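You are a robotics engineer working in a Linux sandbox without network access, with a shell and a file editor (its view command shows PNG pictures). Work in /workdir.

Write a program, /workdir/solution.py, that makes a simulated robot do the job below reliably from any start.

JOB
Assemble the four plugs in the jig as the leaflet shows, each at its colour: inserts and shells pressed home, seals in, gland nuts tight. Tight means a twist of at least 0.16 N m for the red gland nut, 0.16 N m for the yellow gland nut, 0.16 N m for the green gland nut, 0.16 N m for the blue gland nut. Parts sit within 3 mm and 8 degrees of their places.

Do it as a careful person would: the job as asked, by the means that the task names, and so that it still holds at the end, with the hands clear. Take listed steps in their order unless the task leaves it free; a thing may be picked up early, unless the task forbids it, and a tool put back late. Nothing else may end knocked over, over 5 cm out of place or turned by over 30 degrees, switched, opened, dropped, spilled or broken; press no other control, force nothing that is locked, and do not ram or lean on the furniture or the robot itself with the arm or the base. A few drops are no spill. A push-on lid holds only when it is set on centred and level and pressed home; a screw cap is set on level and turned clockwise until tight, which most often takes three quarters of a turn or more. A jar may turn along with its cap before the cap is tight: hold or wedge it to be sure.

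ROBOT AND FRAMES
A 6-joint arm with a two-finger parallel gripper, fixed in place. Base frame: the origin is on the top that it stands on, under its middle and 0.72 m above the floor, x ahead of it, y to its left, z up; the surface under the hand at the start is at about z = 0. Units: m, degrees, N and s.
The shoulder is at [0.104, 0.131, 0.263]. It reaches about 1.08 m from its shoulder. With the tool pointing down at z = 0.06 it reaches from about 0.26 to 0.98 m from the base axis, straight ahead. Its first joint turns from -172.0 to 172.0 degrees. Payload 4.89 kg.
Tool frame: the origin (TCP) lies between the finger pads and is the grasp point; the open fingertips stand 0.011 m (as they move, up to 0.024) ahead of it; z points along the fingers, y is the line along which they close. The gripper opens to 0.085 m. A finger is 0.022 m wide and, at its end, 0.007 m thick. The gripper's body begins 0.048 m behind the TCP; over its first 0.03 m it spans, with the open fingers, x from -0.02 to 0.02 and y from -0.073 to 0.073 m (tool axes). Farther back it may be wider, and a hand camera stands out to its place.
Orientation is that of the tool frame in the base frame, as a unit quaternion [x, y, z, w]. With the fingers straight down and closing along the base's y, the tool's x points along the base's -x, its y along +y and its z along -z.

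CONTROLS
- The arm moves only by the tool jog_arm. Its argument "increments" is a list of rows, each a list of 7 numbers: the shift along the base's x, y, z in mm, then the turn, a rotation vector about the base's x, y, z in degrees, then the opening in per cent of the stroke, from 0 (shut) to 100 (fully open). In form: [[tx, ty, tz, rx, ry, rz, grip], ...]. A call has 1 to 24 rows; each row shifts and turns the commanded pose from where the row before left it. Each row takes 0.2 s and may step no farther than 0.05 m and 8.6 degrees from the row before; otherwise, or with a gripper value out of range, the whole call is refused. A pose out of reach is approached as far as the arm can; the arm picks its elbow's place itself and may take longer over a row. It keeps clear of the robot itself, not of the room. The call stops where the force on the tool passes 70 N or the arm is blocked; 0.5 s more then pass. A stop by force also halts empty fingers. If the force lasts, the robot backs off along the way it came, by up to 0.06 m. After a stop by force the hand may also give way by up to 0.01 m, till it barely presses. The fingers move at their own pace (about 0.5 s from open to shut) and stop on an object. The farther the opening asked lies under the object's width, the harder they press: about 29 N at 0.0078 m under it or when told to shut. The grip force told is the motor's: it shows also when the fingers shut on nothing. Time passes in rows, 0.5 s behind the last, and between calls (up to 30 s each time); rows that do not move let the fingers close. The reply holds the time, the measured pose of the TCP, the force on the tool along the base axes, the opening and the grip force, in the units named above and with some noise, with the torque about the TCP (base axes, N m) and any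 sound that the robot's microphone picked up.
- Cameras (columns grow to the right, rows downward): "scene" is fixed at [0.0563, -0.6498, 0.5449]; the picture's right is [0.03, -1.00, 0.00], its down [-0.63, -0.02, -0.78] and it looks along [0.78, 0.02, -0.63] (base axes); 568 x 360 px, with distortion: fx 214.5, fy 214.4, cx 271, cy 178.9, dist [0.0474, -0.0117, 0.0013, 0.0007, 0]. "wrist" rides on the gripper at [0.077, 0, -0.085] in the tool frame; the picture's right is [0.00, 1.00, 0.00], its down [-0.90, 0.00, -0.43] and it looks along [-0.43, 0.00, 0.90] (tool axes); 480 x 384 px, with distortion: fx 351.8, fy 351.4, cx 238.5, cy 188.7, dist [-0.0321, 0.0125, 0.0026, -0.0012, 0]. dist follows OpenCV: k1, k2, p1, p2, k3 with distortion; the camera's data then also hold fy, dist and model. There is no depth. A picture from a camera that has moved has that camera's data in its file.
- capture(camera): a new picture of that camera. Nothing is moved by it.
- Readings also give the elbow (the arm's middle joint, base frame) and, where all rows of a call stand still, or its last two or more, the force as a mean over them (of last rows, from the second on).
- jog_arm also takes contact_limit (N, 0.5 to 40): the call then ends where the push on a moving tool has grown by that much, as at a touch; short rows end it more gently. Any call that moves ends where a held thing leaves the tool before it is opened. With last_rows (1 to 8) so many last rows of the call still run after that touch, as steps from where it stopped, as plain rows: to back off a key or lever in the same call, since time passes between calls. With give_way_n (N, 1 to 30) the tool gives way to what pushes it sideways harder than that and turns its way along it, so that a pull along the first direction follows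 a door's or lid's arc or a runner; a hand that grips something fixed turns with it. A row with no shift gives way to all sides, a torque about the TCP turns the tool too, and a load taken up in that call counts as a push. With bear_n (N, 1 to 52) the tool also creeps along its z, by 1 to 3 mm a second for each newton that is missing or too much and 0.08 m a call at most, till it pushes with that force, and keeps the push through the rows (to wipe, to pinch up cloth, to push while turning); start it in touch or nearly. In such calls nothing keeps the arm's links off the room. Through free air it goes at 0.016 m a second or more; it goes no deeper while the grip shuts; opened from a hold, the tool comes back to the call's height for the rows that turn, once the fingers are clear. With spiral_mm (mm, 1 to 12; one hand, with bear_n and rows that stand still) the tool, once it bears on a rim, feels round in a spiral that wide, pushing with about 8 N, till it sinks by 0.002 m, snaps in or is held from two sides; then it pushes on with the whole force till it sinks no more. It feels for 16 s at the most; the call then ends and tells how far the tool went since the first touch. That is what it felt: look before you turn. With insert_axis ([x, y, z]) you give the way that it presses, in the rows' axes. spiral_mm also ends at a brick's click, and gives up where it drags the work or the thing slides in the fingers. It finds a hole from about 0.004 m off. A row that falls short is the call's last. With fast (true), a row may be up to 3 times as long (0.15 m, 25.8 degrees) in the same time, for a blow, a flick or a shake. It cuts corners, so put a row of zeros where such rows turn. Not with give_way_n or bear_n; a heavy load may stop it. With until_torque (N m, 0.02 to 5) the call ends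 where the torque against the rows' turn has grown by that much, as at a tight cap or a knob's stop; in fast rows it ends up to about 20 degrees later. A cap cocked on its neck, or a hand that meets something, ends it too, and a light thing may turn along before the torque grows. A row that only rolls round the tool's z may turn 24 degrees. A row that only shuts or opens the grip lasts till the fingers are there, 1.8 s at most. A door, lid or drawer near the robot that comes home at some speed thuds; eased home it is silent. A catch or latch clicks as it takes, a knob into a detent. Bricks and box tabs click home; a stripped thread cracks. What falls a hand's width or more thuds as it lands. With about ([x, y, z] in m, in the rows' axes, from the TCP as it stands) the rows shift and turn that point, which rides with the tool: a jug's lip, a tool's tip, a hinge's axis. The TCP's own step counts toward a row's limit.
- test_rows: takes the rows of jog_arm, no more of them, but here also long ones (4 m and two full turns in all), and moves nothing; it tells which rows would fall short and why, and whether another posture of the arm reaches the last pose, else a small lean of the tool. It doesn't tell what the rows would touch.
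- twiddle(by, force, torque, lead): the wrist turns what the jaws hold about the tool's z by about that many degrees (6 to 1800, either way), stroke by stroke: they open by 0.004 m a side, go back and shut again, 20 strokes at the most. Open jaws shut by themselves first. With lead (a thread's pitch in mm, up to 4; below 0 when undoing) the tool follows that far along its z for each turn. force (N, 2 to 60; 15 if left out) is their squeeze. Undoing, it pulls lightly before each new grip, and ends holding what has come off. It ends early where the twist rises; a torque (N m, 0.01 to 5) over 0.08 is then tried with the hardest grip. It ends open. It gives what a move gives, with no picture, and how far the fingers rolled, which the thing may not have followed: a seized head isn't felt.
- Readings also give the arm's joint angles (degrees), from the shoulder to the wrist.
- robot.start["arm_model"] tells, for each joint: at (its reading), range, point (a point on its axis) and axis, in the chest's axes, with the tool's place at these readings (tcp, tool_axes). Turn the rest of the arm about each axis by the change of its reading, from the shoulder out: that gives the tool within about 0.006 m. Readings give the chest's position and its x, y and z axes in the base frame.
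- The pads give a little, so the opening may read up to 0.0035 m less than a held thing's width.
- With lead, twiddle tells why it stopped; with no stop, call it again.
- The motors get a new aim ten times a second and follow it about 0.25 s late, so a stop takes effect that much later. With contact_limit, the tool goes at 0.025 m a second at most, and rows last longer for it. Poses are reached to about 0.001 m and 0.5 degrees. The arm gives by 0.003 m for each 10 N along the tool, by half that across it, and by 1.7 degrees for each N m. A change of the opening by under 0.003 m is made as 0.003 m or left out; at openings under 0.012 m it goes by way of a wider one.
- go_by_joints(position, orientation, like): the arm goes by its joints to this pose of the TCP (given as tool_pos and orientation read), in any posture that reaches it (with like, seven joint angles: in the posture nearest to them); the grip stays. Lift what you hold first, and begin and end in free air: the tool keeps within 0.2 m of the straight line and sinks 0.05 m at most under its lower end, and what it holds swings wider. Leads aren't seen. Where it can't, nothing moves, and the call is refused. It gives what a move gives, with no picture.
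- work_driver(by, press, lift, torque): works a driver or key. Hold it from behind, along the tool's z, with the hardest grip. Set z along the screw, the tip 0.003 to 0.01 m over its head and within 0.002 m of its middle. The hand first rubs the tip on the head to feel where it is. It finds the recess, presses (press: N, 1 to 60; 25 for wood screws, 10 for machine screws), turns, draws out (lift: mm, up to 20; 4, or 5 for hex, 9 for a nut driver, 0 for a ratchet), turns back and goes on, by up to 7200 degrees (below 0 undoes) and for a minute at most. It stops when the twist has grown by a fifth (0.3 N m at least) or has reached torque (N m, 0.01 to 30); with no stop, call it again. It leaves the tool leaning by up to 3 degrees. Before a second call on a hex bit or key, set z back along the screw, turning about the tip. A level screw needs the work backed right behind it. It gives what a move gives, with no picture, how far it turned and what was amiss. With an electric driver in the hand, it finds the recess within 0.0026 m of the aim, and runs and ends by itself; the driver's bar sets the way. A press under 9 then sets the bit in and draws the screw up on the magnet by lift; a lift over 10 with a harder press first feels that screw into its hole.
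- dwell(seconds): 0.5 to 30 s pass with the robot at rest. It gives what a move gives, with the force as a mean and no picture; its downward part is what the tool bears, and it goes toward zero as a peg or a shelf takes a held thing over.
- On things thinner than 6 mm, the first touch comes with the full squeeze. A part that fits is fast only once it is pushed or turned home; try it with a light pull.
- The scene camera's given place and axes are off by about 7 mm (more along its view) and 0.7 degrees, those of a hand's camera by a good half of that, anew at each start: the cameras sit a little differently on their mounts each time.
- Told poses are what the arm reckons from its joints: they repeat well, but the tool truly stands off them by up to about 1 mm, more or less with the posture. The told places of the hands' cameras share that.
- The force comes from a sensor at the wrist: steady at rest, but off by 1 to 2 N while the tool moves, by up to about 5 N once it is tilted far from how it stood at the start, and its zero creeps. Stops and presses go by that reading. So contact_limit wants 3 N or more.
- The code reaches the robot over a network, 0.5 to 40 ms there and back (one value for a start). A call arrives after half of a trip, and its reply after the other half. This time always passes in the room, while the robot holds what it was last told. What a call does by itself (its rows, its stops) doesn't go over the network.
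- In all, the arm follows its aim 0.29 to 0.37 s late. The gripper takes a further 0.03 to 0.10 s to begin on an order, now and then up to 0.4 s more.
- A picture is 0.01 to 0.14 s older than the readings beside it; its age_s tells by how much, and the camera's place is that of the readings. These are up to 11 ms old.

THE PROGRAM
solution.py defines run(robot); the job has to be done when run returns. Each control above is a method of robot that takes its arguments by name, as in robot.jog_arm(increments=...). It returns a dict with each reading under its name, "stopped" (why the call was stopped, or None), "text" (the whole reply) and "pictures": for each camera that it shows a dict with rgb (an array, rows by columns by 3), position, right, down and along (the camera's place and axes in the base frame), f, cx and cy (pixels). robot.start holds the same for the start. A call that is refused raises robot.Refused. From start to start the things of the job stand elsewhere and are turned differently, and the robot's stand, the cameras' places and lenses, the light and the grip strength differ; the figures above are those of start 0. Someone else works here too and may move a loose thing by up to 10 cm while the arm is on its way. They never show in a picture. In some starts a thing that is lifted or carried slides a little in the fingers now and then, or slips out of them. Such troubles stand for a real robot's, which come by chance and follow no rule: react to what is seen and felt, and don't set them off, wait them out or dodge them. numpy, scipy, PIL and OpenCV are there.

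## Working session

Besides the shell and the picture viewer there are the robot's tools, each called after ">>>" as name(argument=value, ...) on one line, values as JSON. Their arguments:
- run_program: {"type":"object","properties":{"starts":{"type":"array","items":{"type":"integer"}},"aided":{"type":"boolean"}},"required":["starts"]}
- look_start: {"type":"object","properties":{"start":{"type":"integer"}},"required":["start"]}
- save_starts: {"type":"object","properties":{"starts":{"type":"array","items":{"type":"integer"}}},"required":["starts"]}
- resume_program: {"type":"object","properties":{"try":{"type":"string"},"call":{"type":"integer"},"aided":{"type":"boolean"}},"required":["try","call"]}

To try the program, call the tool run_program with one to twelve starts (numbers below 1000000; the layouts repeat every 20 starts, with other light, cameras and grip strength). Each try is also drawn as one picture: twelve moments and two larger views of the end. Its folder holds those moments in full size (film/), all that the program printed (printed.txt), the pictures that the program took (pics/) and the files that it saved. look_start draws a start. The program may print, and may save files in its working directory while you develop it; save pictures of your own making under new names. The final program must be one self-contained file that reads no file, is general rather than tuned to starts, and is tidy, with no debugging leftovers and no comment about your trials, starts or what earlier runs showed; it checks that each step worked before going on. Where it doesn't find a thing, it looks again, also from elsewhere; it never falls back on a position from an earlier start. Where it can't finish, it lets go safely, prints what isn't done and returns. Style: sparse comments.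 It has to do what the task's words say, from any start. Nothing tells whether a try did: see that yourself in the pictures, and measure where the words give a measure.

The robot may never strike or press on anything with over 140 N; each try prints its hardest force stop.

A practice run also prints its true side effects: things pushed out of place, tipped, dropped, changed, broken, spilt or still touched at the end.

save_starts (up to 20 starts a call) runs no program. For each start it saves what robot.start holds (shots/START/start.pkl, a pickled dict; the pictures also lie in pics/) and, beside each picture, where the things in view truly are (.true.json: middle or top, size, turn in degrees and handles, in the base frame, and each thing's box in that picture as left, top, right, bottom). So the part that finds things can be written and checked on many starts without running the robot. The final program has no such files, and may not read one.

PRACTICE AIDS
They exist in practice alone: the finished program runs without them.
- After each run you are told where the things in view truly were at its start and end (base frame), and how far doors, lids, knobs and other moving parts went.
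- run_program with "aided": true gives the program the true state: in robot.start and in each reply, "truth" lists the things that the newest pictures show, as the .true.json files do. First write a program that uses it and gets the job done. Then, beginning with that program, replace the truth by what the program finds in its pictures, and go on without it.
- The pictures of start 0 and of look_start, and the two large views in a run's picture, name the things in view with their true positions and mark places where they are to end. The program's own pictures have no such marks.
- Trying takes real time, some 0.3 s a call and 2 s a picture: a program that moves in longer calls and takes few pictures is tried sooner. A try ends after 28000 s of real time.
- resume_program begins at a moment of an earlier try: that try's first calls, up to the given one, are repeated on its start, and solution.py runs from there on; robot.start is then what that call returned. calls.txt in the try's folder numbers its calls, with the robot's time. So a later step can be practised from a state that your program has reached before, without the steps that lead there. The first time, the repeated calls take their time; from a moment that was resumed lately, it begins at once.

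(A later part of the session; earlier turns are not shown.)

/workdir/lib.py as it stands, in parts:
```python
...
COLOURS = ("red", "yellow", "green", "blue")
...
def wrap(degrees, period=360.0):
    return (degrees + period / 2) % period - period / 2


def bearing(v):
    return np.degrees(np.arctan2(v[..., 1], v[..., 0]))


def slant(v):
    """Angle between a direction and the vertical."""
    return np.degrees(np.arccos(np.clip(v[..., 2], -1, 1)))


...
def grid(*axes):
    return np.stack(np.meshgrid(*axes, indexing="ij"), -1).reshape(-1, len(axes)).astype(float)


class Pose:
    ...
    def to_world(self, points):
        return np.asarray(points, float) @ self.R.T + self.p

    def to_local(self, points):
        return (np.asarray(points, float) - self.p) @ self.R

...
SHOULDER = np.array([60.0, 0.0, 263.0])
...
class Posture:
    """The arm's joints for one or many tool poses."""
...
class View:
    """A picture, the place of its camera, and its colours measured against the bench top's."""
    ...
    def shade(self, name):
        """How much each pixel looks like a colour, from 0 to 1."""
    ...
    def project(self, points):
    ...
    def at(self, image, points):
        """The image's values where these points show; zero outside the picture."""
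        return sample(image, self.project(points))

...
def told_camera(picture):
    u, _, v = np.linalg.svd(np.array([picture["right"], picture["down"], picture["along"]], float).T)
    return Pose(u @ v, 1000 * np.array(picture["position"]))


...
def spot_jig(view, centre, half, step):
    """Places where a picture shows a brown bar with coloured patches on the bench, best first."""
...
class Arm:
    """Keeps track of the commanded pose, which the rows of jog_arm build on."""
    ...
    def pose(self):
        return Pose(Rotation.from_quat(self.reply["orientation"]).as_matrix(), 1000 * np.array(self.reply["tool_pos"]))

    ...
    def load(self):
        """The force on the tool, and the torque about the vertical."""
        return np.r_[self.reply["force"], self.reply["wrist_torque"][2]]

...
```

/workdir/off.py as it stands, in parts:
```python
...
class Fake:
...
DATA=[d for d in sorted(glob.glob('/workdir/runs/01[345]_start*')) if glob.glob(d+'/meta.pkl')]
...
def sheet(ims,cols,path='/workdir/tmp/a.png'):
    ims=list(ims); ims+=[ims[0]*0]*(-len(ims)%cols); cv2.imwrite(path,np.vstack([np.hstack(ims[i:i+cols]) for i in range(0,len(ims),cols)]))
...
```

```bash
cd /workdir; ls runs/034_start103 runs/034_start103/pics | head -50; cut -c1-220 runs/034_start103/calls.txt | head -40; cat src/30_jig.py src/20_view.py
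```

```text
runs/034_start103:
calls.txt
film
film.png
pics
printed.txt
solution.py

runs/034_start103/pics:
000_scene.json
000_scene.png
000_wrist.json
000_wrist.png
001_scene.json
001_scene.png
010_wrist.json
010_wrist.png
013_wrist.json
013_wrist.png
017_wrist.json
017_wrist.png
020_wrist.json
020_wrist.png
024_wrist.json
024_wrist.png
027_wrist.json
027_wrist.png
030_wrist.json
030_wrist.png
031_wrist.json
031_wrist.png
033_scene.json
033_scene.png
040_wrist.json
040_wrist.png
044_wrist.json
044_wrist.png
047_wrist.json
047_wrist.png
051_wrist.json
051_wrist.png
054_wrist.json
054_wrist.png
058_wrist.json
058_wrist.png
061_wrist.json
061_wrist.png
062_wrist.json
062_wrist.png
067_wrist.json
1 0.0 s capture
2 3.8 s jog_arm
3 4.1 s test_rows
4 6.1 s jog_arm
5 6.4 s test_rows
6 11.8 s jog_arm
7 12.7 s go_by_joints
8 12.7 s capture
9 14.4 s test_rows
10 15.8 s jog_arm
11 15.8 s capture
12 16.1 s test_rows
13 18.4 s jog_arm
14 18.4 s capture
15 18.8 s test_rows
16 21.0 s jog_arm
17 21.0 s capture
18 21.4 s test_rows
19 24.4 s jog_arm
20 24.4 s capture
21 24.8 s test_rows
22 26.8 s jog_arm
23 26.8 s capture
24 27.2 s test_rows
25 29.2 s jog_arm
26 29.2 s capture
27 29.5 s capture
28 38.4 s capture
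29 48.0 s jog_arm
30 48.4 s test_rows
31 53.8 s jog_arm
32 55.3 s jog_arm
33 55.3 s capture
34 57.1 s test_rows
35 59.1 s jog_arm
36 59.1 s capture
37 59.5 s test_rows
38 62.0 s jog_arm
39 62.0 s capture
40 62.3 s test_rows


# ---------------------------------------------------------------- the jig

def spot_jig(view, centre, half, step):
    """Places where a picture shows a brown bar with coloured patches on the bench, best first."""
    cells = level_grid(centre, (half, half), step, JIG_HEIGHT)
    brown, bench = view.at(view.shade("brown"), cells), view.at(view.shade("bench"), cells)
    brown *= view.at(view.clear, cells)
    patches = view.at(np.max([view.shade(c) for c in COLOURS], 0), cells)
    around = level_grid((0, 0), (200, 200), step, 0)
    best, best_yaw = np.full(brown.shape, -1.0), np.zeros(brown.shape)
    for yaw in np.arange(0, 360, 3.0):
        x, y = (around @ rot_z(yaw)).transpose(2, 0, 1)[:2]
        outside = np.maximum(np.abs(x) - JIG_HALF[0], np.abs(y) - JIG_HALF[1])
        patch = (np.abs(y - PATCH_Y) < PATCH_HALF[1]) & (np.abs(x[..., None] - STATIONS).min(-1) < PATCH_HALF[0])
        top, ring = (outside < 0) & ~patch, (outside > 4) & (outside < 40)

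        def mean(image, where):
            return cv2.filter2D(image, -1, (where / where.sum()).astype(np.float32), borderType=cv2.BORDER_CONSTANT)

        score = mean(brown, top) * np.sqrt(np.maximum(mean(bench, ring), 0)) * (0.7 + 0.5 * mean(patches, patch))
        best_yaw[score > best] = yaw
        best = np.maximum(best, score)
    peaks = np.argwhere((best == ndimage.maximum_filter(best, int(200 / step))) & (best > 0.15))
    found = [(best[i, j], Pose(rot_z(best_yaw[i, j]), cells[i, j])) for i, j in peaks]
    return sorted(found, key=lambda item: -item[0])


HOLES = np.array([(x + side * PIN_X, 0, 0) for x in STATIONS for side in (-1, 1)])
PATCHES = np.array([(x, PATCH_Y, 0) for x in STATIONS])


def jig_marks(view, jig):
    """The pixels of the jig's holes and colour patches, as (index into HOLES + PATCHES, pixel)."""
    red = view.rgb[..., 0] + 4
    dark = ramp(cv2.GaussianBlur(red, (0, 0), 0.8) / cv2.medianBlur(red.clip(0, 255).astype(np.uint8), 19), 0.85, 0.55)
    dark = (dark * view.clear).astype(np.float32)
    shifts = grid(np.arange(-14, 15), np.arange(-14, 15), [0])
    tries = [(view.at(dark, jig.to_world(HOLES @ rot_z(yaw).T + shifts[:, None])).sum(1), yaw) for yaw in np.arange(-4, 4.1, 0.5)]
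    score, yaw = max(tries, key=lambda item: item[0].max())
    if score.max() < 3:
        return []
    jig = jig @ Pose(rot_z(yaw), shifts[score.argmax()])
    marks = []
    for index, mark in enumerate(np.r_[HOLES, PATCHES]):
        is_hole = index < len(HOLES)
        around = level_grid((0, 0), (5.5, 5.5) if is_hole else (22, 8), 0.25, 0)
        for _ in range(4):
            cells = jig.to_world(mark + around)
            if view.at(view.clear, cells).min() < 0.99:
                break
            colours = view.at(view.rgb, cells)
            if is_hole:
                radius = np.linalg.norm(around, axis=-1)
                weight = ramp(colours[..., 0] / max(np.median(colours[radius > 4, 0]), 1), 0.85, 0.6) * (radius < 4.5)
            else:
                board = np.median(np.r_[colours[:8, 20:], colours[-8:, 20:]], (0, 1))
                paint = np.median(colours[50:-50, 24:-24], (0, 1)) - board
                weight = ramp((colours - board) @ paint / max(paint @ paint, 100), 0.3, 0.7) * (around[..., 1] > -6.5)
            area = weight.sum() / 16
            if not (8 < area < 40 if is_hole else 300 < area < 450):
                break
            mark = mark + (weight[..., None] * around).sum((0, 1)) / weight.sum()
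        else:
            marks.append((index, view.project(jig.to_world(mark))))
    return marks


def calibrate(views, jig, mount):
    """The jig's pose and the camera's true mount that together explain the marks in all views."""
    marks = [jig_marks(view, jig) for view in views]
    if sum(len(found) >= 6 for found in marks) < 4:
        raise Trouble("the jig's holes were not seen from enough sides")

    def unpack(x):
        return jig @ Pose(rot_z(x[3]), x[:3]), mount @ Pose(from_rotvec(x[7:10]), x[4:7])

    def misfit(x):
        new_jig, new_mount = unpack(x)
        places = new_jig.to_world(np.r_[HOLES, PATCHES + [0, x[10], 0]])
        errors = [[(new_jig.p[2] - JIG_HEIGHT) / 3], x[4:7] / 30, x[7:10] / 3, [x[10] / 3]]
        for view, found in zip(views, marks):
            view.camera = view.tool @ new_mount
            errors += [view.project(places[index]) - pixel for index, pixel in found]
        return np.concatenate(errors)

    result = least_squares(misfit, np.zeros(11), loss="soft_l1", f_scale=0.3)
    if np.median(np.abs(misfit(result.x))) > 0.6:
        raise Trouble("the views of the jig do not agree")
    return unpack(result.x)


def station_colours(views, jig):
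    spots = jig.to_world(PATCHES[:, None] + grid(np.arange(-12, 13, 4), [-2, 0, 2], [0]))
    votes = sum(np.array([view.at(view.shade(colour) * view.clear, spots).mean(1) for colour in COLOURS]) for view in views)
    order = max(itertools.permutations(range(4)), key=lambda p: votes[range(4), p].sum())
    return dict(zip(COLOURS, order))


# ---------------------------------------------------------------- pictures

class View:
    """A picture, the place of its camera, and its colours measured against the bench top's."""

    def __init__(self, picture, camera, bench_tint=None):
        self.camera = camera
        self.rgb = picture["rgb"].astype(np.float32)
        self.K = np.array([[picture["f"], 0, picture["cx"]], [0, picture.get("fy", picture["f"]), picture["cy"]], [0, 0, 1.0]])
        self.dist = np.array(picture.get("dist", np.zeros(5)), float)
        self.height, self.width = self.rgb.shape[:2]
        self.clear = np.ones((self.height, self.width), np.float32)
        logs = np.log(cv2.GaussianBlur(self.rgb, (0, 0), 0.7) + 6)
        tint = logs[..., [0, 2]] - logs[..., [1]]
        if bench_tint is None:
            green = -(tint[..., 0] + 0.35 * tint[..., 1])
            chosen = green > np.percentile(green, 80)
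            bench_tint = np.append(np.median(tint[chosen], 0), np.median(logs[chosen, 1]))
        self.bench_tint = bench_tint
        self.u, self.v = (tint - bench_tint[:2]).astype(np.float32).transpose(2, 0, 1)
        self.light = (logs.max(2) - bench_tint[2]).astype(np.float32)
        self.tone = cv2.GaussianBlur(np.sqrt(self.rgb + 4), (0, 0), 0.5)
        self.maps = {}

    def shade(self, name):
        """How much each pixel looks like a colour, from 0 to 1."""
        if name not in self.maps:
            u, v, light = self.u, self.v, self.light
            rule = {
                "red": lambda: ramp(u, 0.62, 0.85) * ramp(v + 0.25 * u, -0.25, -0.05),
                "yellow": lambda: ramp(v, -0.4, -0.65) * ramp(u, 0.05, 0.15) * ramp(u + 0.15 * v, 0.5, 0.4),
                "green": lambda: ramp(u, -0.17, -0.32) * ramp(v, 0.25, 0.1),
                "blue": lambda: ramp(v, 0.32, 0.52) * ramp(u, 0.1, 0.0),
                "black": lambda: (ramp(cv2.morphologyEx(light, cv2.MORPH_BLACKHAT, np.ones((65, 65))), 0.35, 0.6) * ramp(light, -0.4, -0.65)
                                  * ramp(np.abs(u - 0.1), 0.35, 0.25) * ramp(np.abs(v - 0.15), 0.45, 0.3)),
                "brown": lambda: ramp(u, 0.13, 0.25) * ramp(u, 0.9, 0.7) * ramp(v + 0.5 * u, -0.2, -0.05) * ramp(light, 0.6, 0.3),
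                "bench": lambda: (ramp(np.abs(cv2.GaussianBlur(u + 0.3 * v, (0, 0), 1) + 0.04), 0.115, 0.085)
                                  * ramp(np.abs(v), 0.35, 0.25) * ramp(light, -1.2, -0.9) * (self.rgb.max(2) < 232)),
            }[name]
            self.maps[name] = rule().astype(np.float32)
        return self.maps[name]

    def project(self, points):
        q = self.camera.to_local(points)
        depth = np.maximum(q[..., 2], 1.0)
        x, y = np.clip(q[..., 0] / depth, -1.7, 1.7), np.clip(q[..., 1] / depth, -1.7, 1.7)
        k1, k2, p1, p2, k3 = self.dist
        r = x * x + y * y
        g = 1 + r * (k1 + r * (k2 + r * k3))
        pixels = np.stack([x * g + 2 * p1 * x * y + p2 * (r + 2 * x * x), y * g + p1 * (r + 2 * y * y) + 2 * p2 * x * y], -1)
        return np.where(q[..., 2:] > 1.0, pixels * self.K.diagonal()[:2] + self.K[:2, 2], -1000.0)

    def scale(self, point):
        """Pixels to the mm at a point."""
        return self.K[0, 0] / np.linalg.norm(point - self.camera.p)

    def rays(self, pixels):
        flat = cv2.undistortPoints(np.asarray(pixels, float).reshape(-1, 1, 2), self.K, self.dist).reshape(-1, 2)
        return unit(np.c_[flat, np.ones(len(flat))] @ self.camera.R.T).reshape(np.shape(pixels)[:-1] + (3,))

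    def on_level(self, pixels, z):
        rays = self.rays(pixels)
        return self.camera.p + rays * (z - self.camera.p[2]) / np.minimum(rays[..., 2:], -1e-3)

    def at(self, image, points):
        """The image's values where these points show; zero outside the picture."""
        return sample(image, self.project(points))

    def without(self, solids, margin=2):
        """The same view with these convex solids left out of account."""
        view = copy.copy(self)
        hidden = np.zeros(self.clear.shape, np.uint8)
        for points in solids:
            pixels = self.project(points)
            if (pixels > -1000).all():
                cv2.fillConvexPoly(hidden, cv2.convexHull(pixels.clip(-2000, 2000).round().astype(np.int32)), 1)
        view.clear = self.clear * (1 - cv2.dilate(hidden, np.ones((2 * margin + 1,) * 2)))
        return view


def sample(image, pixels):
    flat = pixels.reshape(-1, 2).astype(np.float32)
    padded = np.resize(flat, (len(flat) // 1024 + 1, 1024, 2))
    values = cv2.remap(image, padded, None, cv2.INTER_LINEAR)
    return values.reshape((-1,) + image.shape[2:])[:len(flat)].reshape(pixels.shape[:-1] + image.shape[2:])


def told_camera(picture):
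    u, _, v = np.linalg.svd(np.array([picture["right"], picture["down"], picture["along"]], float).T)
    return Pose(u @ v, 1000 * np.array(picture["position"]))


def level_grid(centre, half, step, z):
    """Points of a level rectangle, indexed [x, y]."""
    xs, ys = (np.arange(-(h // step), h // step + 1) * step + c for c, h in zip(centre[:2], half))
    return grid(xs, ys, [z]).reshape(len(xs), len(ys), 3)
```

View /workdir/runs/034_start103/film.png

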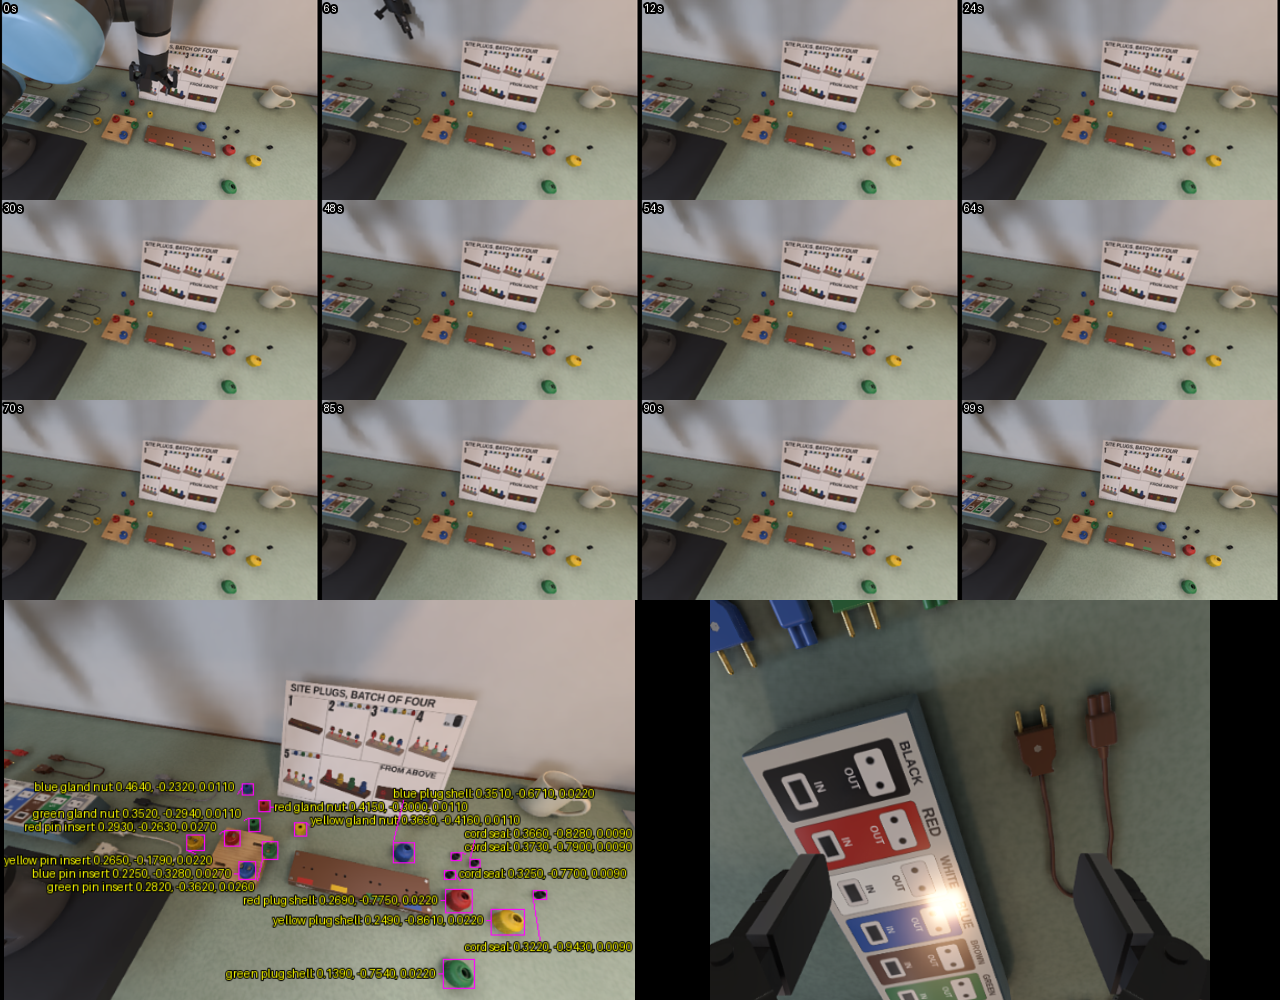

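>>> save_starts(starts=[103,1000,1001,1002,1003,1004,1005,1006,1007,1008,1009,1010,1011,1012,1013,1014,1015,1016,1017,1018])

```text
shots/103: start.pkl, pics/000_scene.true.json, pics/000_wrist.true.json
shots/1000: start.pkl, pics/000_scene.true.json, pics/000_wrist.true.json
shots/1001: start.pkl, pics/000_scene.true.json, pics/000_wrist.true.json
shots/1002: start.pkl, pics/000_scene.true.json, pics/000_wrist.true.json
shots/1003: start.pkl, pics/000_scene.true.json, pics/000_wrist.true.json
shots/1004: start.pkl, pics/000_scene.true.json, pics/000_wrist.true.json
shots/1005: start.pkl, pics/000_scene.true.json, pics/000_wrist.true.json
shots/1006: start.pkl, pics/000_scene.true.json, pics/000_wrist.true.json
shots/1007: start.pkl, pics/000_scene.true.json, pics/000_wrist.true.json
shots/1008: start.pkl, pics/000_scene.true.json, pics/000_wrist.true.json
shots/1009: start.pkl, pics/000_scene.true.json, pics/000_wrist.true.json
shots/1010: start.pkl, pics/000_scene.true.json, pics/000_wrist.true.json
shots/1011: start.pkl, pics/000_scene.true.json, pics/000_wrist.true.json
shots/1012: start.pkl, pics/000_scene.true.json, pics/000_wrist.true.json
shots/1013: start.pkl, pics/000_scene.true.json, pics/000_wrist.true.json
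shots/1014: start.pkl, pics/000_scene.true.json, pics/000_wrist.true.json
shots/1015: start.pkl, pics/000_scene.true.json, pics/000_wrist.true.json
shots/1016: start.pkl, pics/000_scene.true.json, pics/000_wrist.true.json
shots/1017: start.pkl, pics/000_scene.true.json, pics/000_wrist.true.json
shots/1018: start.pkl, pics/000_scene.true.json, pics/000_wrist.true.json
```

```bash
cd /workdir; ls shots | tr '\n' ' '; ls shots/103 shots/103/pics; cat off.py | head -60; cat par.sh
```

```text
0 1 10 1000 1001 1002 1003 1004 1005 1006 1007 1008 1009 1010 1011 1012 1013 1014 1015 1016 1017 1018 103 11 12 13 14 15 16 17 18 19 2 3 4 5 6 7 8 9 shots/103:
pics
start.pkl

shots/103/pics:
000_scene.json
000_scene.png
000_scene.true.json
000_wrist.json
000_wrist.png
000_wrist.true.json
"""Offline helpers: rebuild views from a logged try."""
import sys; sys.path.insert(0,'/workdir')
from lib import *
from dev import *
import glob
class Fake:
    def __init__(s,start): s.start=start
    def capture(s,camera): return s.cur
def replay(run,tags=None):
    meta=pickle.load(open(run+'/meta.pkl','rb')); S=load(run+'/shots.pkl')
    f=Fake(S[0]); arm=Arm(f); arm.told_mount=Pose(*meta['told']); arm.mount=Pose(*meta['mount']); V=[]
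    for i,r in enumerate(S):
        if i and tags and not tags(r): continue
        f.cur=r; arm.reply=r; v=arm.picture(); v.tag=r['tag']; v.n=r['n']; v.truth=r['truth']; v.gap=arm.gap
        if i==0: arm.bench_tint=v.bench_tint
        V.append(v)
    return meta,V
DATA=[d for d in sorted(glob.glob('/workdir/runs/01[345]_start*')) if glob.glob(d+'/meta.pkl')]
SH={'insert':INSERT,'shell':SHELL,'nut':NUT,'seal':SEAL}
def shape_of(name): return SH[name.split()[-1]]
def draw(shape,pose,v,size=56,out=280):
    c=v.project(pose.p); s=v.K[0,0]/np.linalg.norm(pose.p-v.camera.p); k=out/(size*s)
    M=np.array([[k,0,out/2-k*c[0]],[0,k,out/2-k*c[1]]]); im=cv2.warpAffine(np.clip(v.rgb[:,:,::-1]*1.25,0,255).astype(np.uint8),M,(out,out),flags=cv2.INTER_CUBIC)
    P,_=shape.edges(pose.to_local(v.camera.p))
    for q in v.project(pose.to_world(P))@M[:,:2].T+M[:,2]: cv2.circle(im,(int(q[0]*16),int(q[1]*16)),14,(255,255,255),-1,cv2.LINE_AA,4)
    return im
def sheet(ims,cols,path='/workdir/tmp/a.png'):
    ims=list(ims); ims+=[ims[0]*0]*(-len(ims)%cols); cv2.imwrite(path,np.vstack([np.hstack(ims[i:i+cols]) for i in range(0,len(ims),cols)]))
def shots(run):
    with open(run+'/shots.pkl','rb') as f:
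        while True:
            try: yield pickle.load(f)
            except EOFError: return
def replay2(run,want):
    """Views of a full try (recalibrated); want(shot) picks them."""
    cal=[]; f=None
    def make(r):
        f.cur=r; arm.reply=r; v=arm.picture(mask_fingers=r['tag']!='check_hold'); v.tag=r['tag']; v.n=r['n']; v.truth=r['truth']; v.gap=arm.gap; return v
    for r in shots(run):
        if 'wrist' not in r['pictures']: continue
        if f is None: f=Fake(r); arm=Arm(f)
        if r['tag']=='':
            cal.append(make(r)); arm.bench_tint=cal[0].bench_tint; continue
        if cal:
            jig=Pose(*pickle.load(open([d for d in DATA if int(d.split('start')[1])==int(run.split('start')[1])%20][0]+'/meta.pkl','rb'))['jig'])
            jig,arm.mount=calibrate(cal,jig,arm.mount); cal=None
        if want(r): v=make(r); v.jig=jig; yield v
def replay3(run,want):
    """Views of a try with its saved calibration."""
    m=pickle.load(open(run+'/meta2.pkl','rb')); f=None
    for r in shots(run):
        if 'wrist' not in r['pictures']: continue
        first_=f is None
        if first_: f=Fake(r); arm=Arm(f); arm.told_mount=Pose(*m['told']); arm.mount=Pose(*m['mount'])
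        if first_ or want(r):
            f.cur=r; arm.reply=r; v=arm.picture(mask_fingers=r['tag']!='check_hold'); v.tag=r['tag']; v.n=r['n']; v.truth=r['truth']; v.gap=arm.gap; v.jig=Pose(*m['jig'])
            if first_: arm.bench_tint=v.bench_tint
            if want(r): yield v
#!/bin/bash
cd /workdir; export OMP_NUM_THREADS=1
python3 $1 0 > tmp/o0.txt 2>&1 & python3 $1 1 > tmp/o1.txt 2>&1; wait; cat tmp/o0.txt tmp/o1.txt > tmp/o.txt
```

```bash
cd /workdir; cat > tmp/jg.py <<'EOF'
import sys; sys.path.insert(0,'/workdir')
from off import *
J={int(d.split('start')[1]):Pose(*pickle.load(open(d+'/meta.pkl','rb'))['jig']) for d in DATA}
names=sorted(int(p.split('/')[-1]) for p in glob.glob('/workdir/shots/*'))
half=int(sys.argv[1]); ims=[]
for n in names[half::2]:
    st=pickle.load(open(f'/workdir/shots/{n}/start.pkl','rb')); sc=st['pictures']['scene']
    v=View(sc,told_camera(sc)); T=J[n%20]
    f=spot_jig(v,(250,-100),850,6)
    ok=[np.linalg.norm((g.p-T.p)[:2])<40 and abs(wrap(bearing(g.R[:,0])-bearing(T.R[:,0])))<10 for s,g in f]
    print(n,'OK ' if ok[:1]==[True] else 'BAD',[(round(float(s),2),int(o)) for (s,g),o in zip(f,ok)][:4],v.bench_tint.round(2).tolist())
EOF
./par.sh tmp/jg.py; sort -n tmp/o.txt; python3 - <<'EOF'
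import sys; sys.path.insert(0,'/workdir')
from off import *
st=pickle.load(open('/workdir/shots/103/start.pkl','rb')); sc=st['pictures']['scene']; v=View(sc,told_camera(sc))
g=lambda m:cv2.cvtColor((m*255).astype(np.uint8),cv2.COLOR_GRAY2BGR)
sheet([sc['rgb'][:,:,::-1].copy(),g(v.shade('brown')),g(v.shade('bench')),g(np.max([v.shade(c) for c in COLOURS],0))],2)
EOF
```

```text
0 OK  [(0.63, 1), (0.47, 0), (0.3, 0), (0.27, 0)] [-0.03999999910593033, -0.1599999964237213, 4.940000057220459]
1 OK  [(0.61, 1), (0.26, 0), (0.24, 0), (0.17, 0)] [-0.03999999910593033, -0.18000000715255737, 4.880000114440918]
2 OK  [(0.87, 1)] [-0.029999999329447746, -0.18000000715255737, 4.800000190734863]
3 OK  [(0.99, 1), (0.18, 0), (0.18, 0)] [-0.05999999865889549, -0.14000000059604645, 5.239999771118164]
4 OK  [(0.54, 1), (0.43, 0), (0.39, 0), (0.38, 0)] [-0.07999999821186066, -0.10000000149011612, 4.920000076293945]
5 OK  [(0.77, 1), (0.16, 0), (0.16, 0)] [-0.05000000074505806, -0.15000000596046448, 4.96999979019165]
6 OK  [(0.9, 1), (0.2, 0)] [0.019999999552965164, -0.2199999988079071, 4.829999923706055]
7 OK  [(0.62, 1), (0.26, 0), (0.26, 0), (0.22, 0)] [-0.009999999776482582, -0.18000000715255737, 4.800000190734863]
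8 OK  [(0.93, 1)] [-0.0, -0.25, 4.78000020980835]
9 OK  [(0.91, 1)] [-0.07000000029802322, -0.17000000178813934, 4.610000133514404]
10 OK  [(0.91, 1)] [-0.019999999552965164, -0.20999999344348907, 4.710000038146973]
11 OK  [(0.63, 1), (0.21, 0), (0.19, 0), (0.17, 0)] [0.0, -0.17000000178813934, 5.130000114440918]
12 OK  [(0.97, 1), (0.17, 0), (0.17, 0)] [-0.029999999329447746, -0.17000000178813934, 4.769999980926514]
13 OK  [(0.91, 1)] [-0.009999999776482582, -0.17000000178813934, 4.960000038146973]
14 OK  [(0.7, 1)] [-0.019999999552965164, -0.20999999344348907, 4.380000114440918]
15 OK  [(0.93, 1)] [-0.019999999552965164, -0.20999999344348907, 4.860000133514404]
16 OK  [(0.62, 1), (0.41, 0), (0.27, 0), (0.22, 0)] [-0.10000000149011612, -0.15000000596046448, 4.559999942779541]
17 OK  [(0.67, 1), (0.35, 0)] [-0.029999999329447746, -0.17000000178813934, 4.96999979019165]
18 OK  [(0.98, 1)] [-0.029999999329447746, -0.1899999976158142, 5.070000171661377]
19 OK  [(0.43, 1), (0.41, 0), (0.19, 0)] [-0.0, -0.1899999976158142, 4.519999980926514]
103 BAD [(0.39, 0), (0.27, 0), (0.24, 0), (0.17, 0)] [-0.18000000715255737, 0.03999999910593033, 4.989999771118164]
1000 OK  [(0.39, 1)] [-0.029999999329447746, -0.11999999731779099, 4.809999942779541]
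1001 OK  [(0.61, 1), (0.27, 0), (0.25, 0), (0.22, 0)] [-0.029999999329447746, -0.11999999731779099, 4.940000057220459]
1002 OK  [(0.91, 1), (0.19, 0), (0.17, 0)] [-0.07000000029802322, -0.11999999731779099, 4.809999942779541]
1003 OK  [(0.25, 1), (0.21, 0), (0.2, 0)] [-0.0, -0.20999999344348907, 4.599999904632568]
1004 OK  [(0.71, 1), (0.5, 0)] [-0.05999999865889549, -0.18000000715255737, 4.860000133514404]
1005 OK  [(0.64, 1), (0.46, 0), (0.24, 0), (0.22, 0)] [-0.009999999776482582, -0.1599999964237213, 4.679999828338623]
1006 OK  [(0.95, 1), (0.16, 0), (0.16, 0), (0.16, 0)] [-0.05999999865889549, -0.17000000178813934, 5.019999980926514]
1007 OK  [(0.66, 1), (0.3, 0), (0.26, 0), (0.24, 0)] [-0.09000000357627869, -0.12999999523162842, 5.03000020980835]
1008 OK  [(0.86, 1), (0.2, 0)] [-0.03999999910593033, -0.14000000059604645, 5.119999885559082]
1009 OK  [(0.89, 1), (0.15, 0)] [0.0, -0.18000000715255737, 5.139999866485596]
1010 OK  [(1.01, 1), (0.22, 0), (0.19, 0)] [-0.019999999552965164, -0.20999999344348907, 4.730000019073486]
1011 OK  [(0.63, 1), (0.45, 0), (0.3, 0), (0.29, 0)] [-0.05000000074505806, -0.10999999940395355, 5.03000020980835]
1012 OK  [(0.63, 1)] [0.0, -0.12999999523162842, 4.900000095367432]
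1013 OK  [(0.84, 1), (0.2, 0)] [-0.03999999910593033, -0.12999999523162842, 4.789999961853027]
1014 BAD [(0.28, 0)] [-0.029999999329447746, -0.17000000178813934, 4.119999885559082]
1015 OK  [(0.87, 1), (0.41, 0), (0.26, 0)] [-0.07999999821186066, -0.18000000715255737, 4.869999885559082]
1016 OK  [(0.68, 1), (0.24, 0), (0.21, 0)] [-0.029999999329447746, -0.1599999964237213, 5.21999979019165]
1017 OK  [(0.68, 1), (0.35, 0), (0.27, 0), (0.26, 0)] [-0.019999999552965164, -0.20000000298023224, 5.010000228881836]
1018 OK  [(0.83, 1)] [-0.05999999865889549, -0.14000000059604645, 4.599999904632568]
```

View /workdir/tmp/a.png

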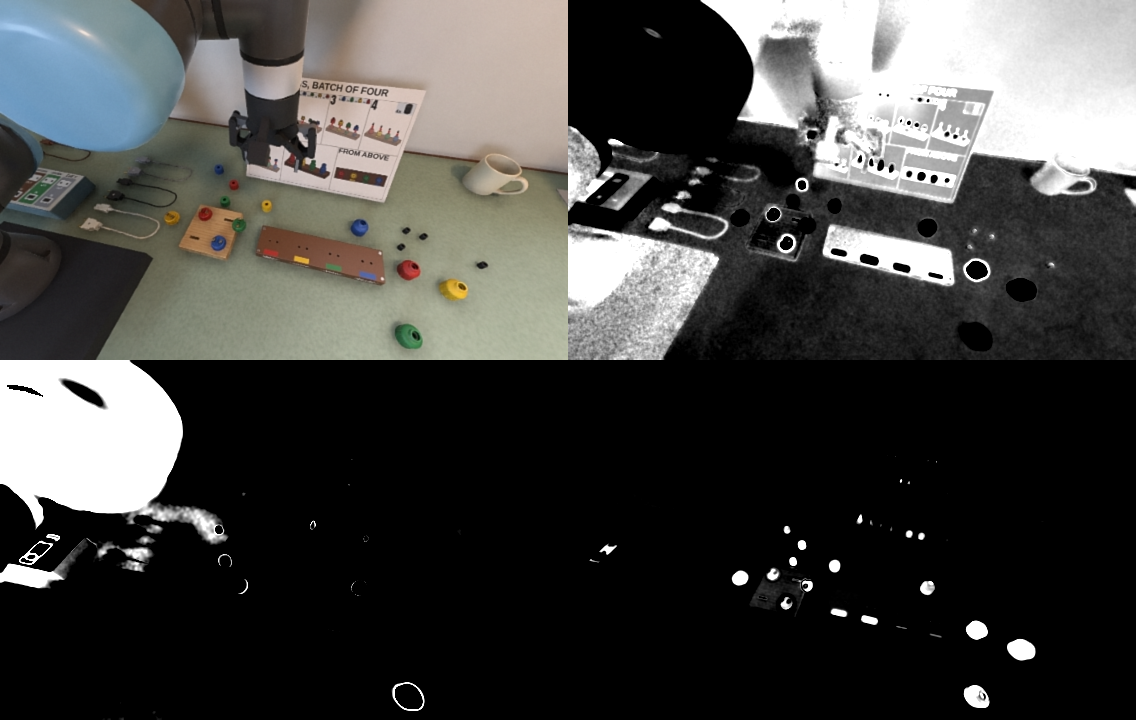

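>>> save_starts(starts=[1019,1020,1021,1022,1023,1024,1025,1026,1027,1028,1029,1030,1031,1032,1033,1034,1035,1036,1037,1038])

```text
shots/1019: start.pkl, pics/000_scene.true.json, pics/000_wrist.true.json
shots/1020: start.pkl, pics/000_scene.true.json, pics/000_wrist.true.json
shots/1021: start.pkl, pics/000_scene.true.json, pics/000_wrist.true.json
shots/1022: start.pkl, pics/000_scene.true.json, pics/000_wrist.true.json
shots/1023: start.pkl, pics/000_scene.true.json, pics/000_wrist.true.json
shots/1024: start.pkl, pics/000_scene.true.json, pics/000_wrist.true.json
shots/1025: start.pkl, pics/000_scene.true.json, pics/000_wrist.true.json
shots/1026: start.pkl, pics/000_scene.true.json, pics/000_wrist.true.json
shots/1027: start.pkl, pics/000_scene.true.json, pics/000_wrist.true.json
shots/1028: start.pkl, pics/000_scene.true.json, pics/000_wrist.true.json
shots/1029: start.pkl, pics/000_scene.true.json, pics/000_wrist.true.json
shots/1030: start.pkl, pics/000_scene.true.json, pics/000_wrist.true.json
shots/1031: start.pkl, pics/000_scene.true.json, pics/000_wrist.true.json
shots/1032: start.pkl, pics/000_scene.true.json, pics/000_wrist.true.json
shots/1033: start.pkl, pics/000_scene.true.json, pics/000_wrist.true.json
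shots/1034: start.pkl, pics/000_scene.true.json, pics/000_wrist.true.json
shots/1035: start.pkl, pics/000_scene.true.json, pics/000_wrist.true.json
shots/1036: start.pkl, pics/000_scene.true.json, pics/000_wrist.true.json
shots/1037: start.pkl, pics/000_scene.true.json, pics/000_wrist.true.json
shots/1038: start.pkl, pics/000_scene.true.json, pics/000_wrist.true.json
```

>>> save_starts(starts=[1039,1040,1041,1042,1043,1044,1045,1046,1047,1048,1049,1050,1051,1052,1053,1054,1055,1056,1057,1058])

```text
shots/1039: start.pkl, pics/000_scene.true.json, pics/000_wrist.true.json
shots/1040: start.pkl, pics/000_scene.true.json, pics/000_wrist.true.json
shots/1041: start.pkl, pics/000_scene.true.json, pics/000_wrist.true.json
shots/1042: start.pkl, pics/000_scene.true.json, pics/000_wrist.true.json
shots/1043: start.pkl, pics/000_scene.true.json, pics/000_wrist.true.json
shots/1044: start.pkl, pics/000_scene.true.json, pics/000_wrist.true.json
shots/1045: start.pkl, pics/000_scene.true.json, pics/000_wrist.true.json
shots/1046: start.pkl, pics/000_scene.true.json, pics/000_wrist.true.json
shots/1047: start.pkl, pics/000_scene.true.json, pics/000_wrist.true.json
shots/1048: start.pkl, pics/000_scene.true.json, pics/000_wrist.true.json
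shots/1049: start.pkl, pics/000_scene.true.json, pics/000_wrist.true.json
shots/1050: start.pkl, pics/000_scene.true.json, pics/000_wrist.true.json
shots/1051: start.pkl, pics/000_scene.true.json, pics/000_wrist.true.json
shots/1052: start.pkl, pics/000_scene.true.json, pics/000_wrist.true.json
shots/1053: start.pkl, pics/000_scene.true.json, pics/000_wrist.true.json
shots/1054: start.pkl, pics/000_scene.true.json, pics/000_wrist.true.json
shots/1055: start.pkl, pics/000_scene.true.json, pics/000_wrist.true.json
shots/1056: start.pkl, pics/000_scene.true.json, pics/000_wrist.true.json
shots/1057: start.pkl, pics/000_scene.true.json, pics/000_wrist.true.json
shots/1058: start.pkl, pics/000_scene.true.json, pics/000_wrist.true.json
```

>>> save_starts(starts=[1059,1060,1061,1062,1063,1064,1065,1066,1067,1068,1069,1070,1071,1072,1073,1074,1075,1076,1077,1078])

```text
shots/1059: start.pkl, pics/000_scene.true.json, pics/000_wrist.true.json
shots/1060: start.pkl, pics/000_scene.true.json, pics/000_wrist.true.json
shots/1061: start.pkl, pics/000_scene.true.json, pics/000_wrist.true.json
shots/1062: start.pkl, pics/000_scene.true.json, pics/000_wrist.true.json
shots/1063: start.pkl, pics/000_scene.true.json, pics/000_wrist.true.json
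shots/1064: start.pkl, pics/000_scene.true.json, pics/000_wrist.true.json
shots/1065: start.pkl, pics/000_scene.true.json, pics/000_wrist.true.json
shots/1066: start.pkl, pics/000_scene.true.json, pics/000_wrist.true.json
shots/1067: start.pkl, pics/000_scene.true.json, pics/000_wrist.true.json
shots/1068: start.pkl, pics/000_scene.true.json, pics/000_wrist.true.json
shots/1069: start.pkl, pics/000_scene.true.json, pics/000_wrist.true.json
shots/1070: start.pkl, pics/000_scene.true.json, pics/000_wrist.true.json
shots/1071: start.pkl, pics/000_scene.true.json, pics/000_wrist.true.json
shots/1072: start.pkl, pics/000_scene.true.json, pics/000_wrist.true.json
shots/1073: start.pkl, pics/000_scene.true.json, pics/000_wrist.true.json
shots/1074: start.pkl, pics/000_scene.true.json, pics/000_wrist.true.json
shots/1075: start.pkl, pics/000_scene.true.json, pics/000_wrist.true.json
shots/1076: start.pkl, pics/000_scene.true.json, pics/000_wrist.true.json
shots/1077: start.pkl, pics/000_scene.true.json, pics/000_wrist.true.json
shots/1078: start.pkl, pics/000_scene.true.json, pics/000_wrist.true.json
```

>>> save_starts(starts=[1079,1080,1081,1082,1083,1084,1085,1086,1087,1088,1089,1090,1091,1092,1093,1094,1095,1096,1097,1098])

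```text
shots/1079: start.pkl, pics/000_scene.true.json, pics/000_wrist.true.json
shots/1080: start.pkl, pics/000_scene.true.json, pics/000_wrist.true.json
shots/1081: start.pkl, pics/000_scene.true.json, pics/000_wrist.true.json
shots/1082: start.pkl, pics/000_scene.true.json, pics/000_wrist.true.json
shots/1083: start.pkl, pics/000_scene.true.json, pics/000_wrist.true.json
shots/1084: start.pkl, pics/000_scene.true.json, pics/000_wrist.true.json
shots/1085: start.pkl, pics/000_scene.true.json, pics/000_wrist.true.json
shots/1086: start.pkl, pics/000_scene.true.json, pics/000_wrist.true.json
shots/1087: start.pkl, pics/000_scene.true.json, pics/000_wrist.true.json
shots/1088: start.pkl, pics/000_scene.true.json, pics/000_wrist.true.json
shots/1089: start.pkl, pics/000_scene.true.json, pics/000_wrist.true.json
shots/1090: start.pkl, pics/000_scene.true.json, pics/000_wrist.true.json
shots/1091: start.pkl, pics/000_scene.true.json, pics/000_wrist.true.json
shots/1092: start.pkl, pics/000_scene.true.json, pics/000_wrist.true.json
shots/1093: start.pkl, pics/000_scene.true.json, pics/000_wrist.true.json
shots/1094: start.pkl, pics/000_scene.true.json, pics/000_wrist.true.json
shots/1095: start.pkl, pics/000_scene.true.json, pics/000_wrist.true.json
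shots/1096: start.pkl, pics/000_scene.true.json, pics/000_wrist.true.json
shots/1097: start.pkl, pics/000_scene.true.json, pics/000_wrist.true.json
shots/1098: start.pkl, pics/000_scene.true.json, pics/000_wrist.true.json
```

```bash
cd /workdir; python3 - <<'EOF'
import sys; sys.path.insert(0,'/workdir')
from off import *
J={int(d.split('start')[1]):Pose(*pickle.load(open(d+'/meta.pkl','rb'))['jig']) for d in DATA}
ims=[]
for n in range(1000,1020):
    st=pickle.load(open(f'/workdir/shots/{n}/start.pkl','rb')); sc=st['pictures']['scene']; v=View(sc,told_camera(sc))
    im=sc['rgb'][:,:,::-1].copy(); T=J[n%20]
    P=v.project(T.to_world([[-160,-45,0],[160,-45,0],[160,45,0],[-160,45,0]])); cv2.polylines(im,[P.round().astype(np.int32)],True,(255,0,255),1)
    im=cv2.resize(im,(340,216),interpolation=cv2.INTER_AREA); cv2.putText(im,str(n),(2,14),0,0.5,(0,255,255),1); ims.append(im)
    print(n,T.p.round(),round(bearing(T.R[:,0])),np.round(st['tool_pos'],2),np.round(sc['position'],2),sc['rgb'].shape[:2],round(sc['f']))
sheet(ims,4)
EOF
```

```text
1000 [ 657. -290.   27.] -45 [ 0.4 -0.3  0.2] [0.1 0.7 0.6] (360, 568) 284
1001 [ 480. -210.   26.] 180 [ 0.5 -0.4  0.3] [0.4 0.5 0.6] (360, 568) 228
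1002 [ 210. -520.   26.] -90 [ 0.5 -0.1  0.3] [ 0.2 -0.7  0.7] (360, 568) 214
1003 [ 260. -570.   26.] -90 [ 0.2 -0.4  0.3] [0.4 0.5 0.6] (360, 568) 214
1004 [ 430. -260.   26.] -180 [ 0.6 -0.2  0.3] [ 0.1 -0.5  0.5] (360, 568) 256
1005 [ 658. -290.   26.] -45 [0.5 0.1 0.3] [ 0.1 -0.7  0.7] (360, 568) 291
1006 [ 260. -570.   26.] -90 [ 0.4 -0.2  0.2] [ 0.2 -0.7  0.7] (360, 568) 246
1007 [ 657. -290.   26.] -45 [0.3 0.2 0.3] [ 0.1 -0.7  0.7] (360, 568) 212
1008 [ 260. -569.   26.] -90 [ 0.6 -0.2  0.2] [ 0.1 -0.5  0.5] (360, 568) 201
1009 [ 260. -570.   26.] -90 [ 0.3 -0.5  0.3] [ 0.1 -0.7  0.7] (360, 568) 256
1010 [ 260. -570.   26.] -90 [ 0.5 -0.1  0.3] [ 0.1 -0.7  0.5] (360, 568) 231
1011 [ 480. -209.   26.] -180 [ 0.2 -0.5  0.3] [0.4 0.5 0.6] (360, 568) 223
1012 [ 260. -570.   26.] -90 [ 0.5 -0.1  0.3] [0.2 0.5 0.7] (360, 568) 254
1013 [ 260. -570.   26.] -90 [ 0.5 -0.1  0.3] [ 0.4 -0.7  0.7] (360, 568) 197
1014 [ 260. -570.   26.] -90 [ 0.5 -0.3  0.2] [0.4 0.5 0.7] (360, 568) 293
1015 [ 658. -290.   26.] -45 [ 0.4 -0.2  0.3] [ 0.4 -0.5  0.5] (360, 568) 222
1016 [ 658. -289.   26.] -45 [ 0.5 -0.   0.3] [ 0.1 -0.5  0.5] (360, 568) 237
1017 [ 657. -290.   26.] -45 [ 0.4 -0.3  0.3] [ 0.1 -0.7  0.7] (360, 568) 236
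1018 [ 260. -470.   26.] -90 [ 0.2 -0.5  0.2] [ 0.4 -0.5  0.5] (360, 568) 227
1019 [ 260. -570.   26.] -90 [ 0.4 -0.2  0.3] [ 0.2 -0.5  0.7] (360, 568) 208
```

View /workdir/tmp/a.png

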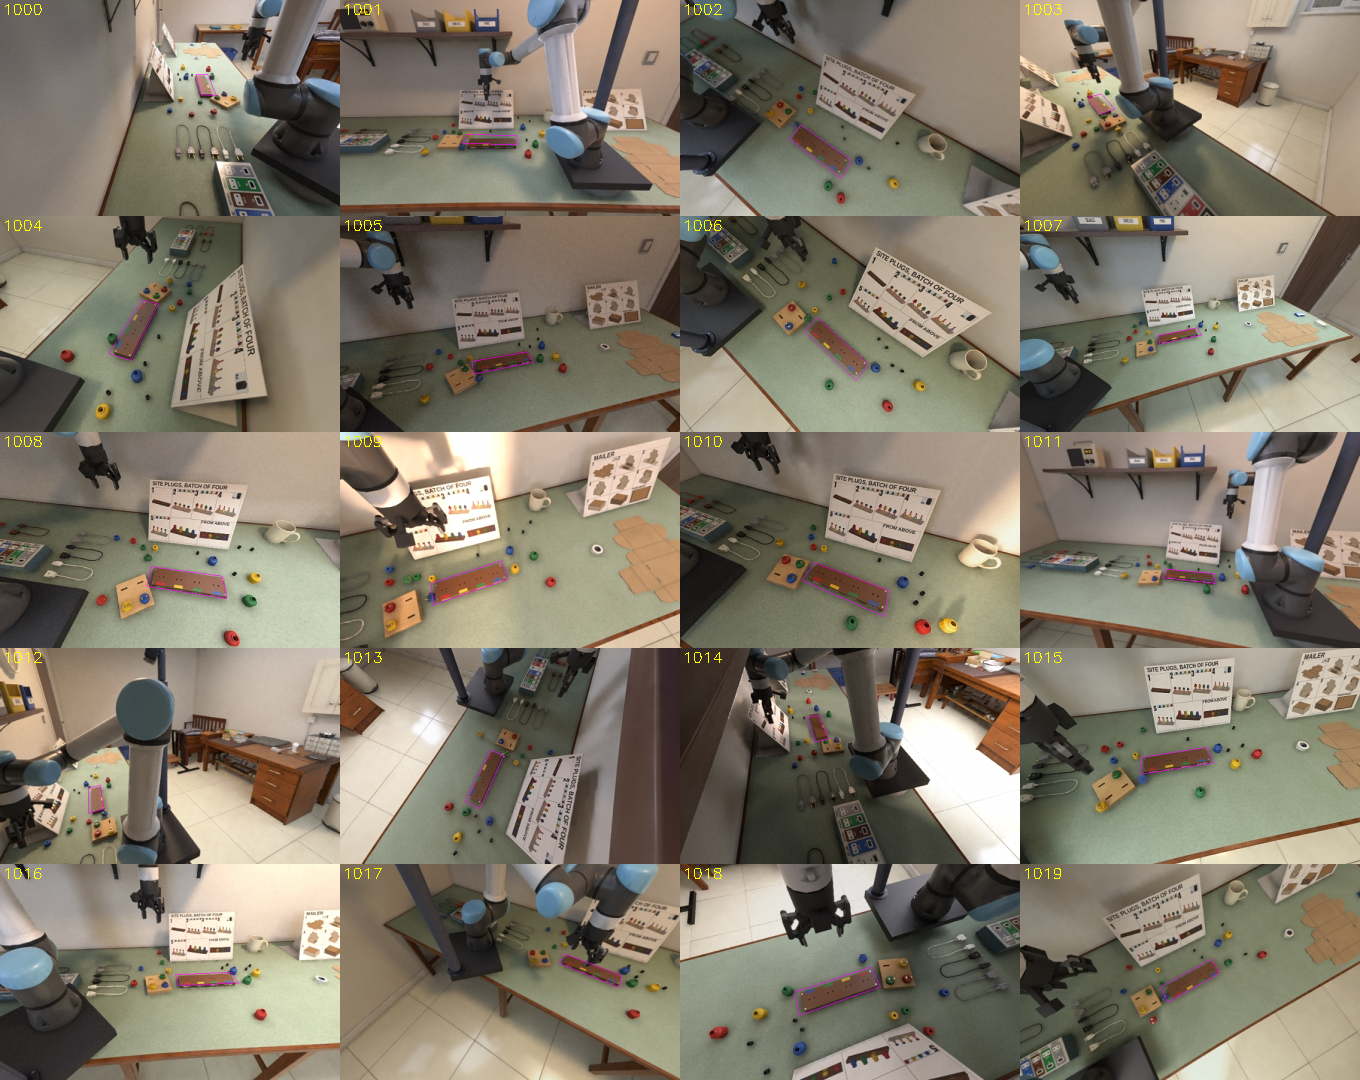

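```bash
cd /workdir; cat > tmp/sp.py <<'EOF'
import sys; sys.path.insert(0,'/workdir')
from off import *
import json
J={int(d.split('start')[1]):Pose(*pickle.load(open(d+'/meta.pkl','rb'))['jig']) for d in DATA}
names=sorted(int(p.split('/')[-1]) for p in glob.glob('/workdir/shots/*'))
rows=[]
for n in names:
    st=pickle.load(open(f'/workdir/shots/{n}/start.pkl','rb')); T=J[n%20]; arm=Arm(Fake(st)); p=arm.pose
    w=st['pictures']['wrist']['rgb'].astype(float); sc=st['pictures']['scene']; v=View(sc,told_camera(sc))
    pts=T.to_world(grid(np.arange(-400,401,40),np.arange(-160,200,40),[-26])); c=v.at(v.rgb,pts); c=c[c.max(1)>0]
    rows.append((n,*T.to_local(p.p)[:2],p.p[2],bearing(p.p-SHOULDER),np.hypot(*(p.p-SHOULDER)[:2]),slant(-p.axis),Posture(p.R,p.p).roll,np.median(w[...,1]),np.percentile(c[:,1],20),np.percentile(c[:,1],85),np.median(np.log((c[:,0]+6)/(c[:,1]+6)))*100,np.median(np.log((c[:,2]+6)/(c[:,1]+6)))*100))
A=np.array(rows); names_=['n','jx','jy','z','bear','r','tilt','roll','wristG','bench20','bench85','u','v']
for i,k in enumerate(names_[1:],1):
    o=np.argsort(A[:,i]); print(k,np.percentile(A[:,i],[0,10,50,90,100]).round(),'low',A[o[:4],0].astype(int).tolist(),'high',A[o[-4:],0].astype(int).tolist())
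print(A[A[:,2]>170][:,:6].round().astype(int).tolist())
EOF
python3 tmp/sp.py
```

```text
jx [-576. -459. -154.   41.  255.] low [1007, 1056, 1077, 1068] high [1024, 1064, 4, 1011]
jy [-389. -207.   69.  253.  371.] low [1091, 1049, 1054, 1057] high [1022, 1011, 18, 1082]
z [243. 252. 297. 342. 352.] low [13, 1047, 1043, 103] high [1088, 7, 1059, 1081]
bear [-102.  -77.  -41.    4.   36.] low [1049, 1054, 1028, 1032] high [1076, 1077, 1056, 1007]
r [330. 399. 491. 575. 787.] low [1052, 6, 1059, 1007] high [1072, 1043, 1054, 1049]
tilt [0. 0. 0. 0. 0.] low [0, 1, 2, 3] high [1094, 1076, 1024, 1036]
roll [-114.  -91.  -56.  -12.   18.] low [1028, 1049, 1054, 1089] high [1091, 1007, 1077, 1056]
wristG [ 76.  94. 118. 150. 180.] low [9, 16, 1013, 14] high [1075, 1036, 1051, 1072]
bench20 [ 59.  68.  88. 111. 134.] low [1031, 1014, 1021, 1044] high [1008, 1048, 1000, 1016]
bench85 [101. 119. 151. 186. 225.] low [9, 1047, 1005, 16] high [1008, 1016, 1072, 1000]
u [-13.  -6.  -2.   3.   7.] low [1041, 1098, 1007, 1076] high [1009, 1070, 1060, 1068]
v [-26. -23. -19. -13.  -8.] low [1086, 1017, 1068, 1033] high [1000, 4, 1041, 1064]
[[3, -280, 297, 291, -30, 575], [4, 244, 190, 327, -74, 469], [5, -384, 234, 259, 17, 510], [9, -387, 252, 271, -22, 486], [10, -475, 301, 256, -11, 507], [11, -31, 182, 320, -41, 597], [12, -379, 223, 299, -24, 465], [18, -321, 351, 275, -15, 570], [1001, -37, 177, 264, -40, 598], [1002, -384, 312, 274, -16, 483], [1008, -399, 289, 251, -19, 513], [1010, -464, 242, 276, -13, 452], [1011, 255, 331, 341, -73, 566], [1012, -482, 213, 261, -12, 423], [1013, -457, 205, 303, -16, 416], [1014, -227, 260, 252, -37, 573], [1021, 181, 205, 251, -60, 477], [1022, -186, 323, 317, -35, 580], [1024, 203, 189, 339, -70, 481], [1038, -312, 175, 282, -23, 406], [1040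, -460, 175, 292, 22, 429], [1056, -527, 278, 285, 33, 509], [1064, 204, 190, 250, -70, 481], [1068, -513, 303, 282, -6, 501], [1069, -359, 242, 289, -25, 489], [1077, -524, 229, 315, 32, 458], [1078, -461, 234, 272, -1, 433], [1079, -458, 269, 274, -13, 480], [1082, -355, 371, 254, -18, 547], [1084, 133, 239, 288, -65, 554]]
```

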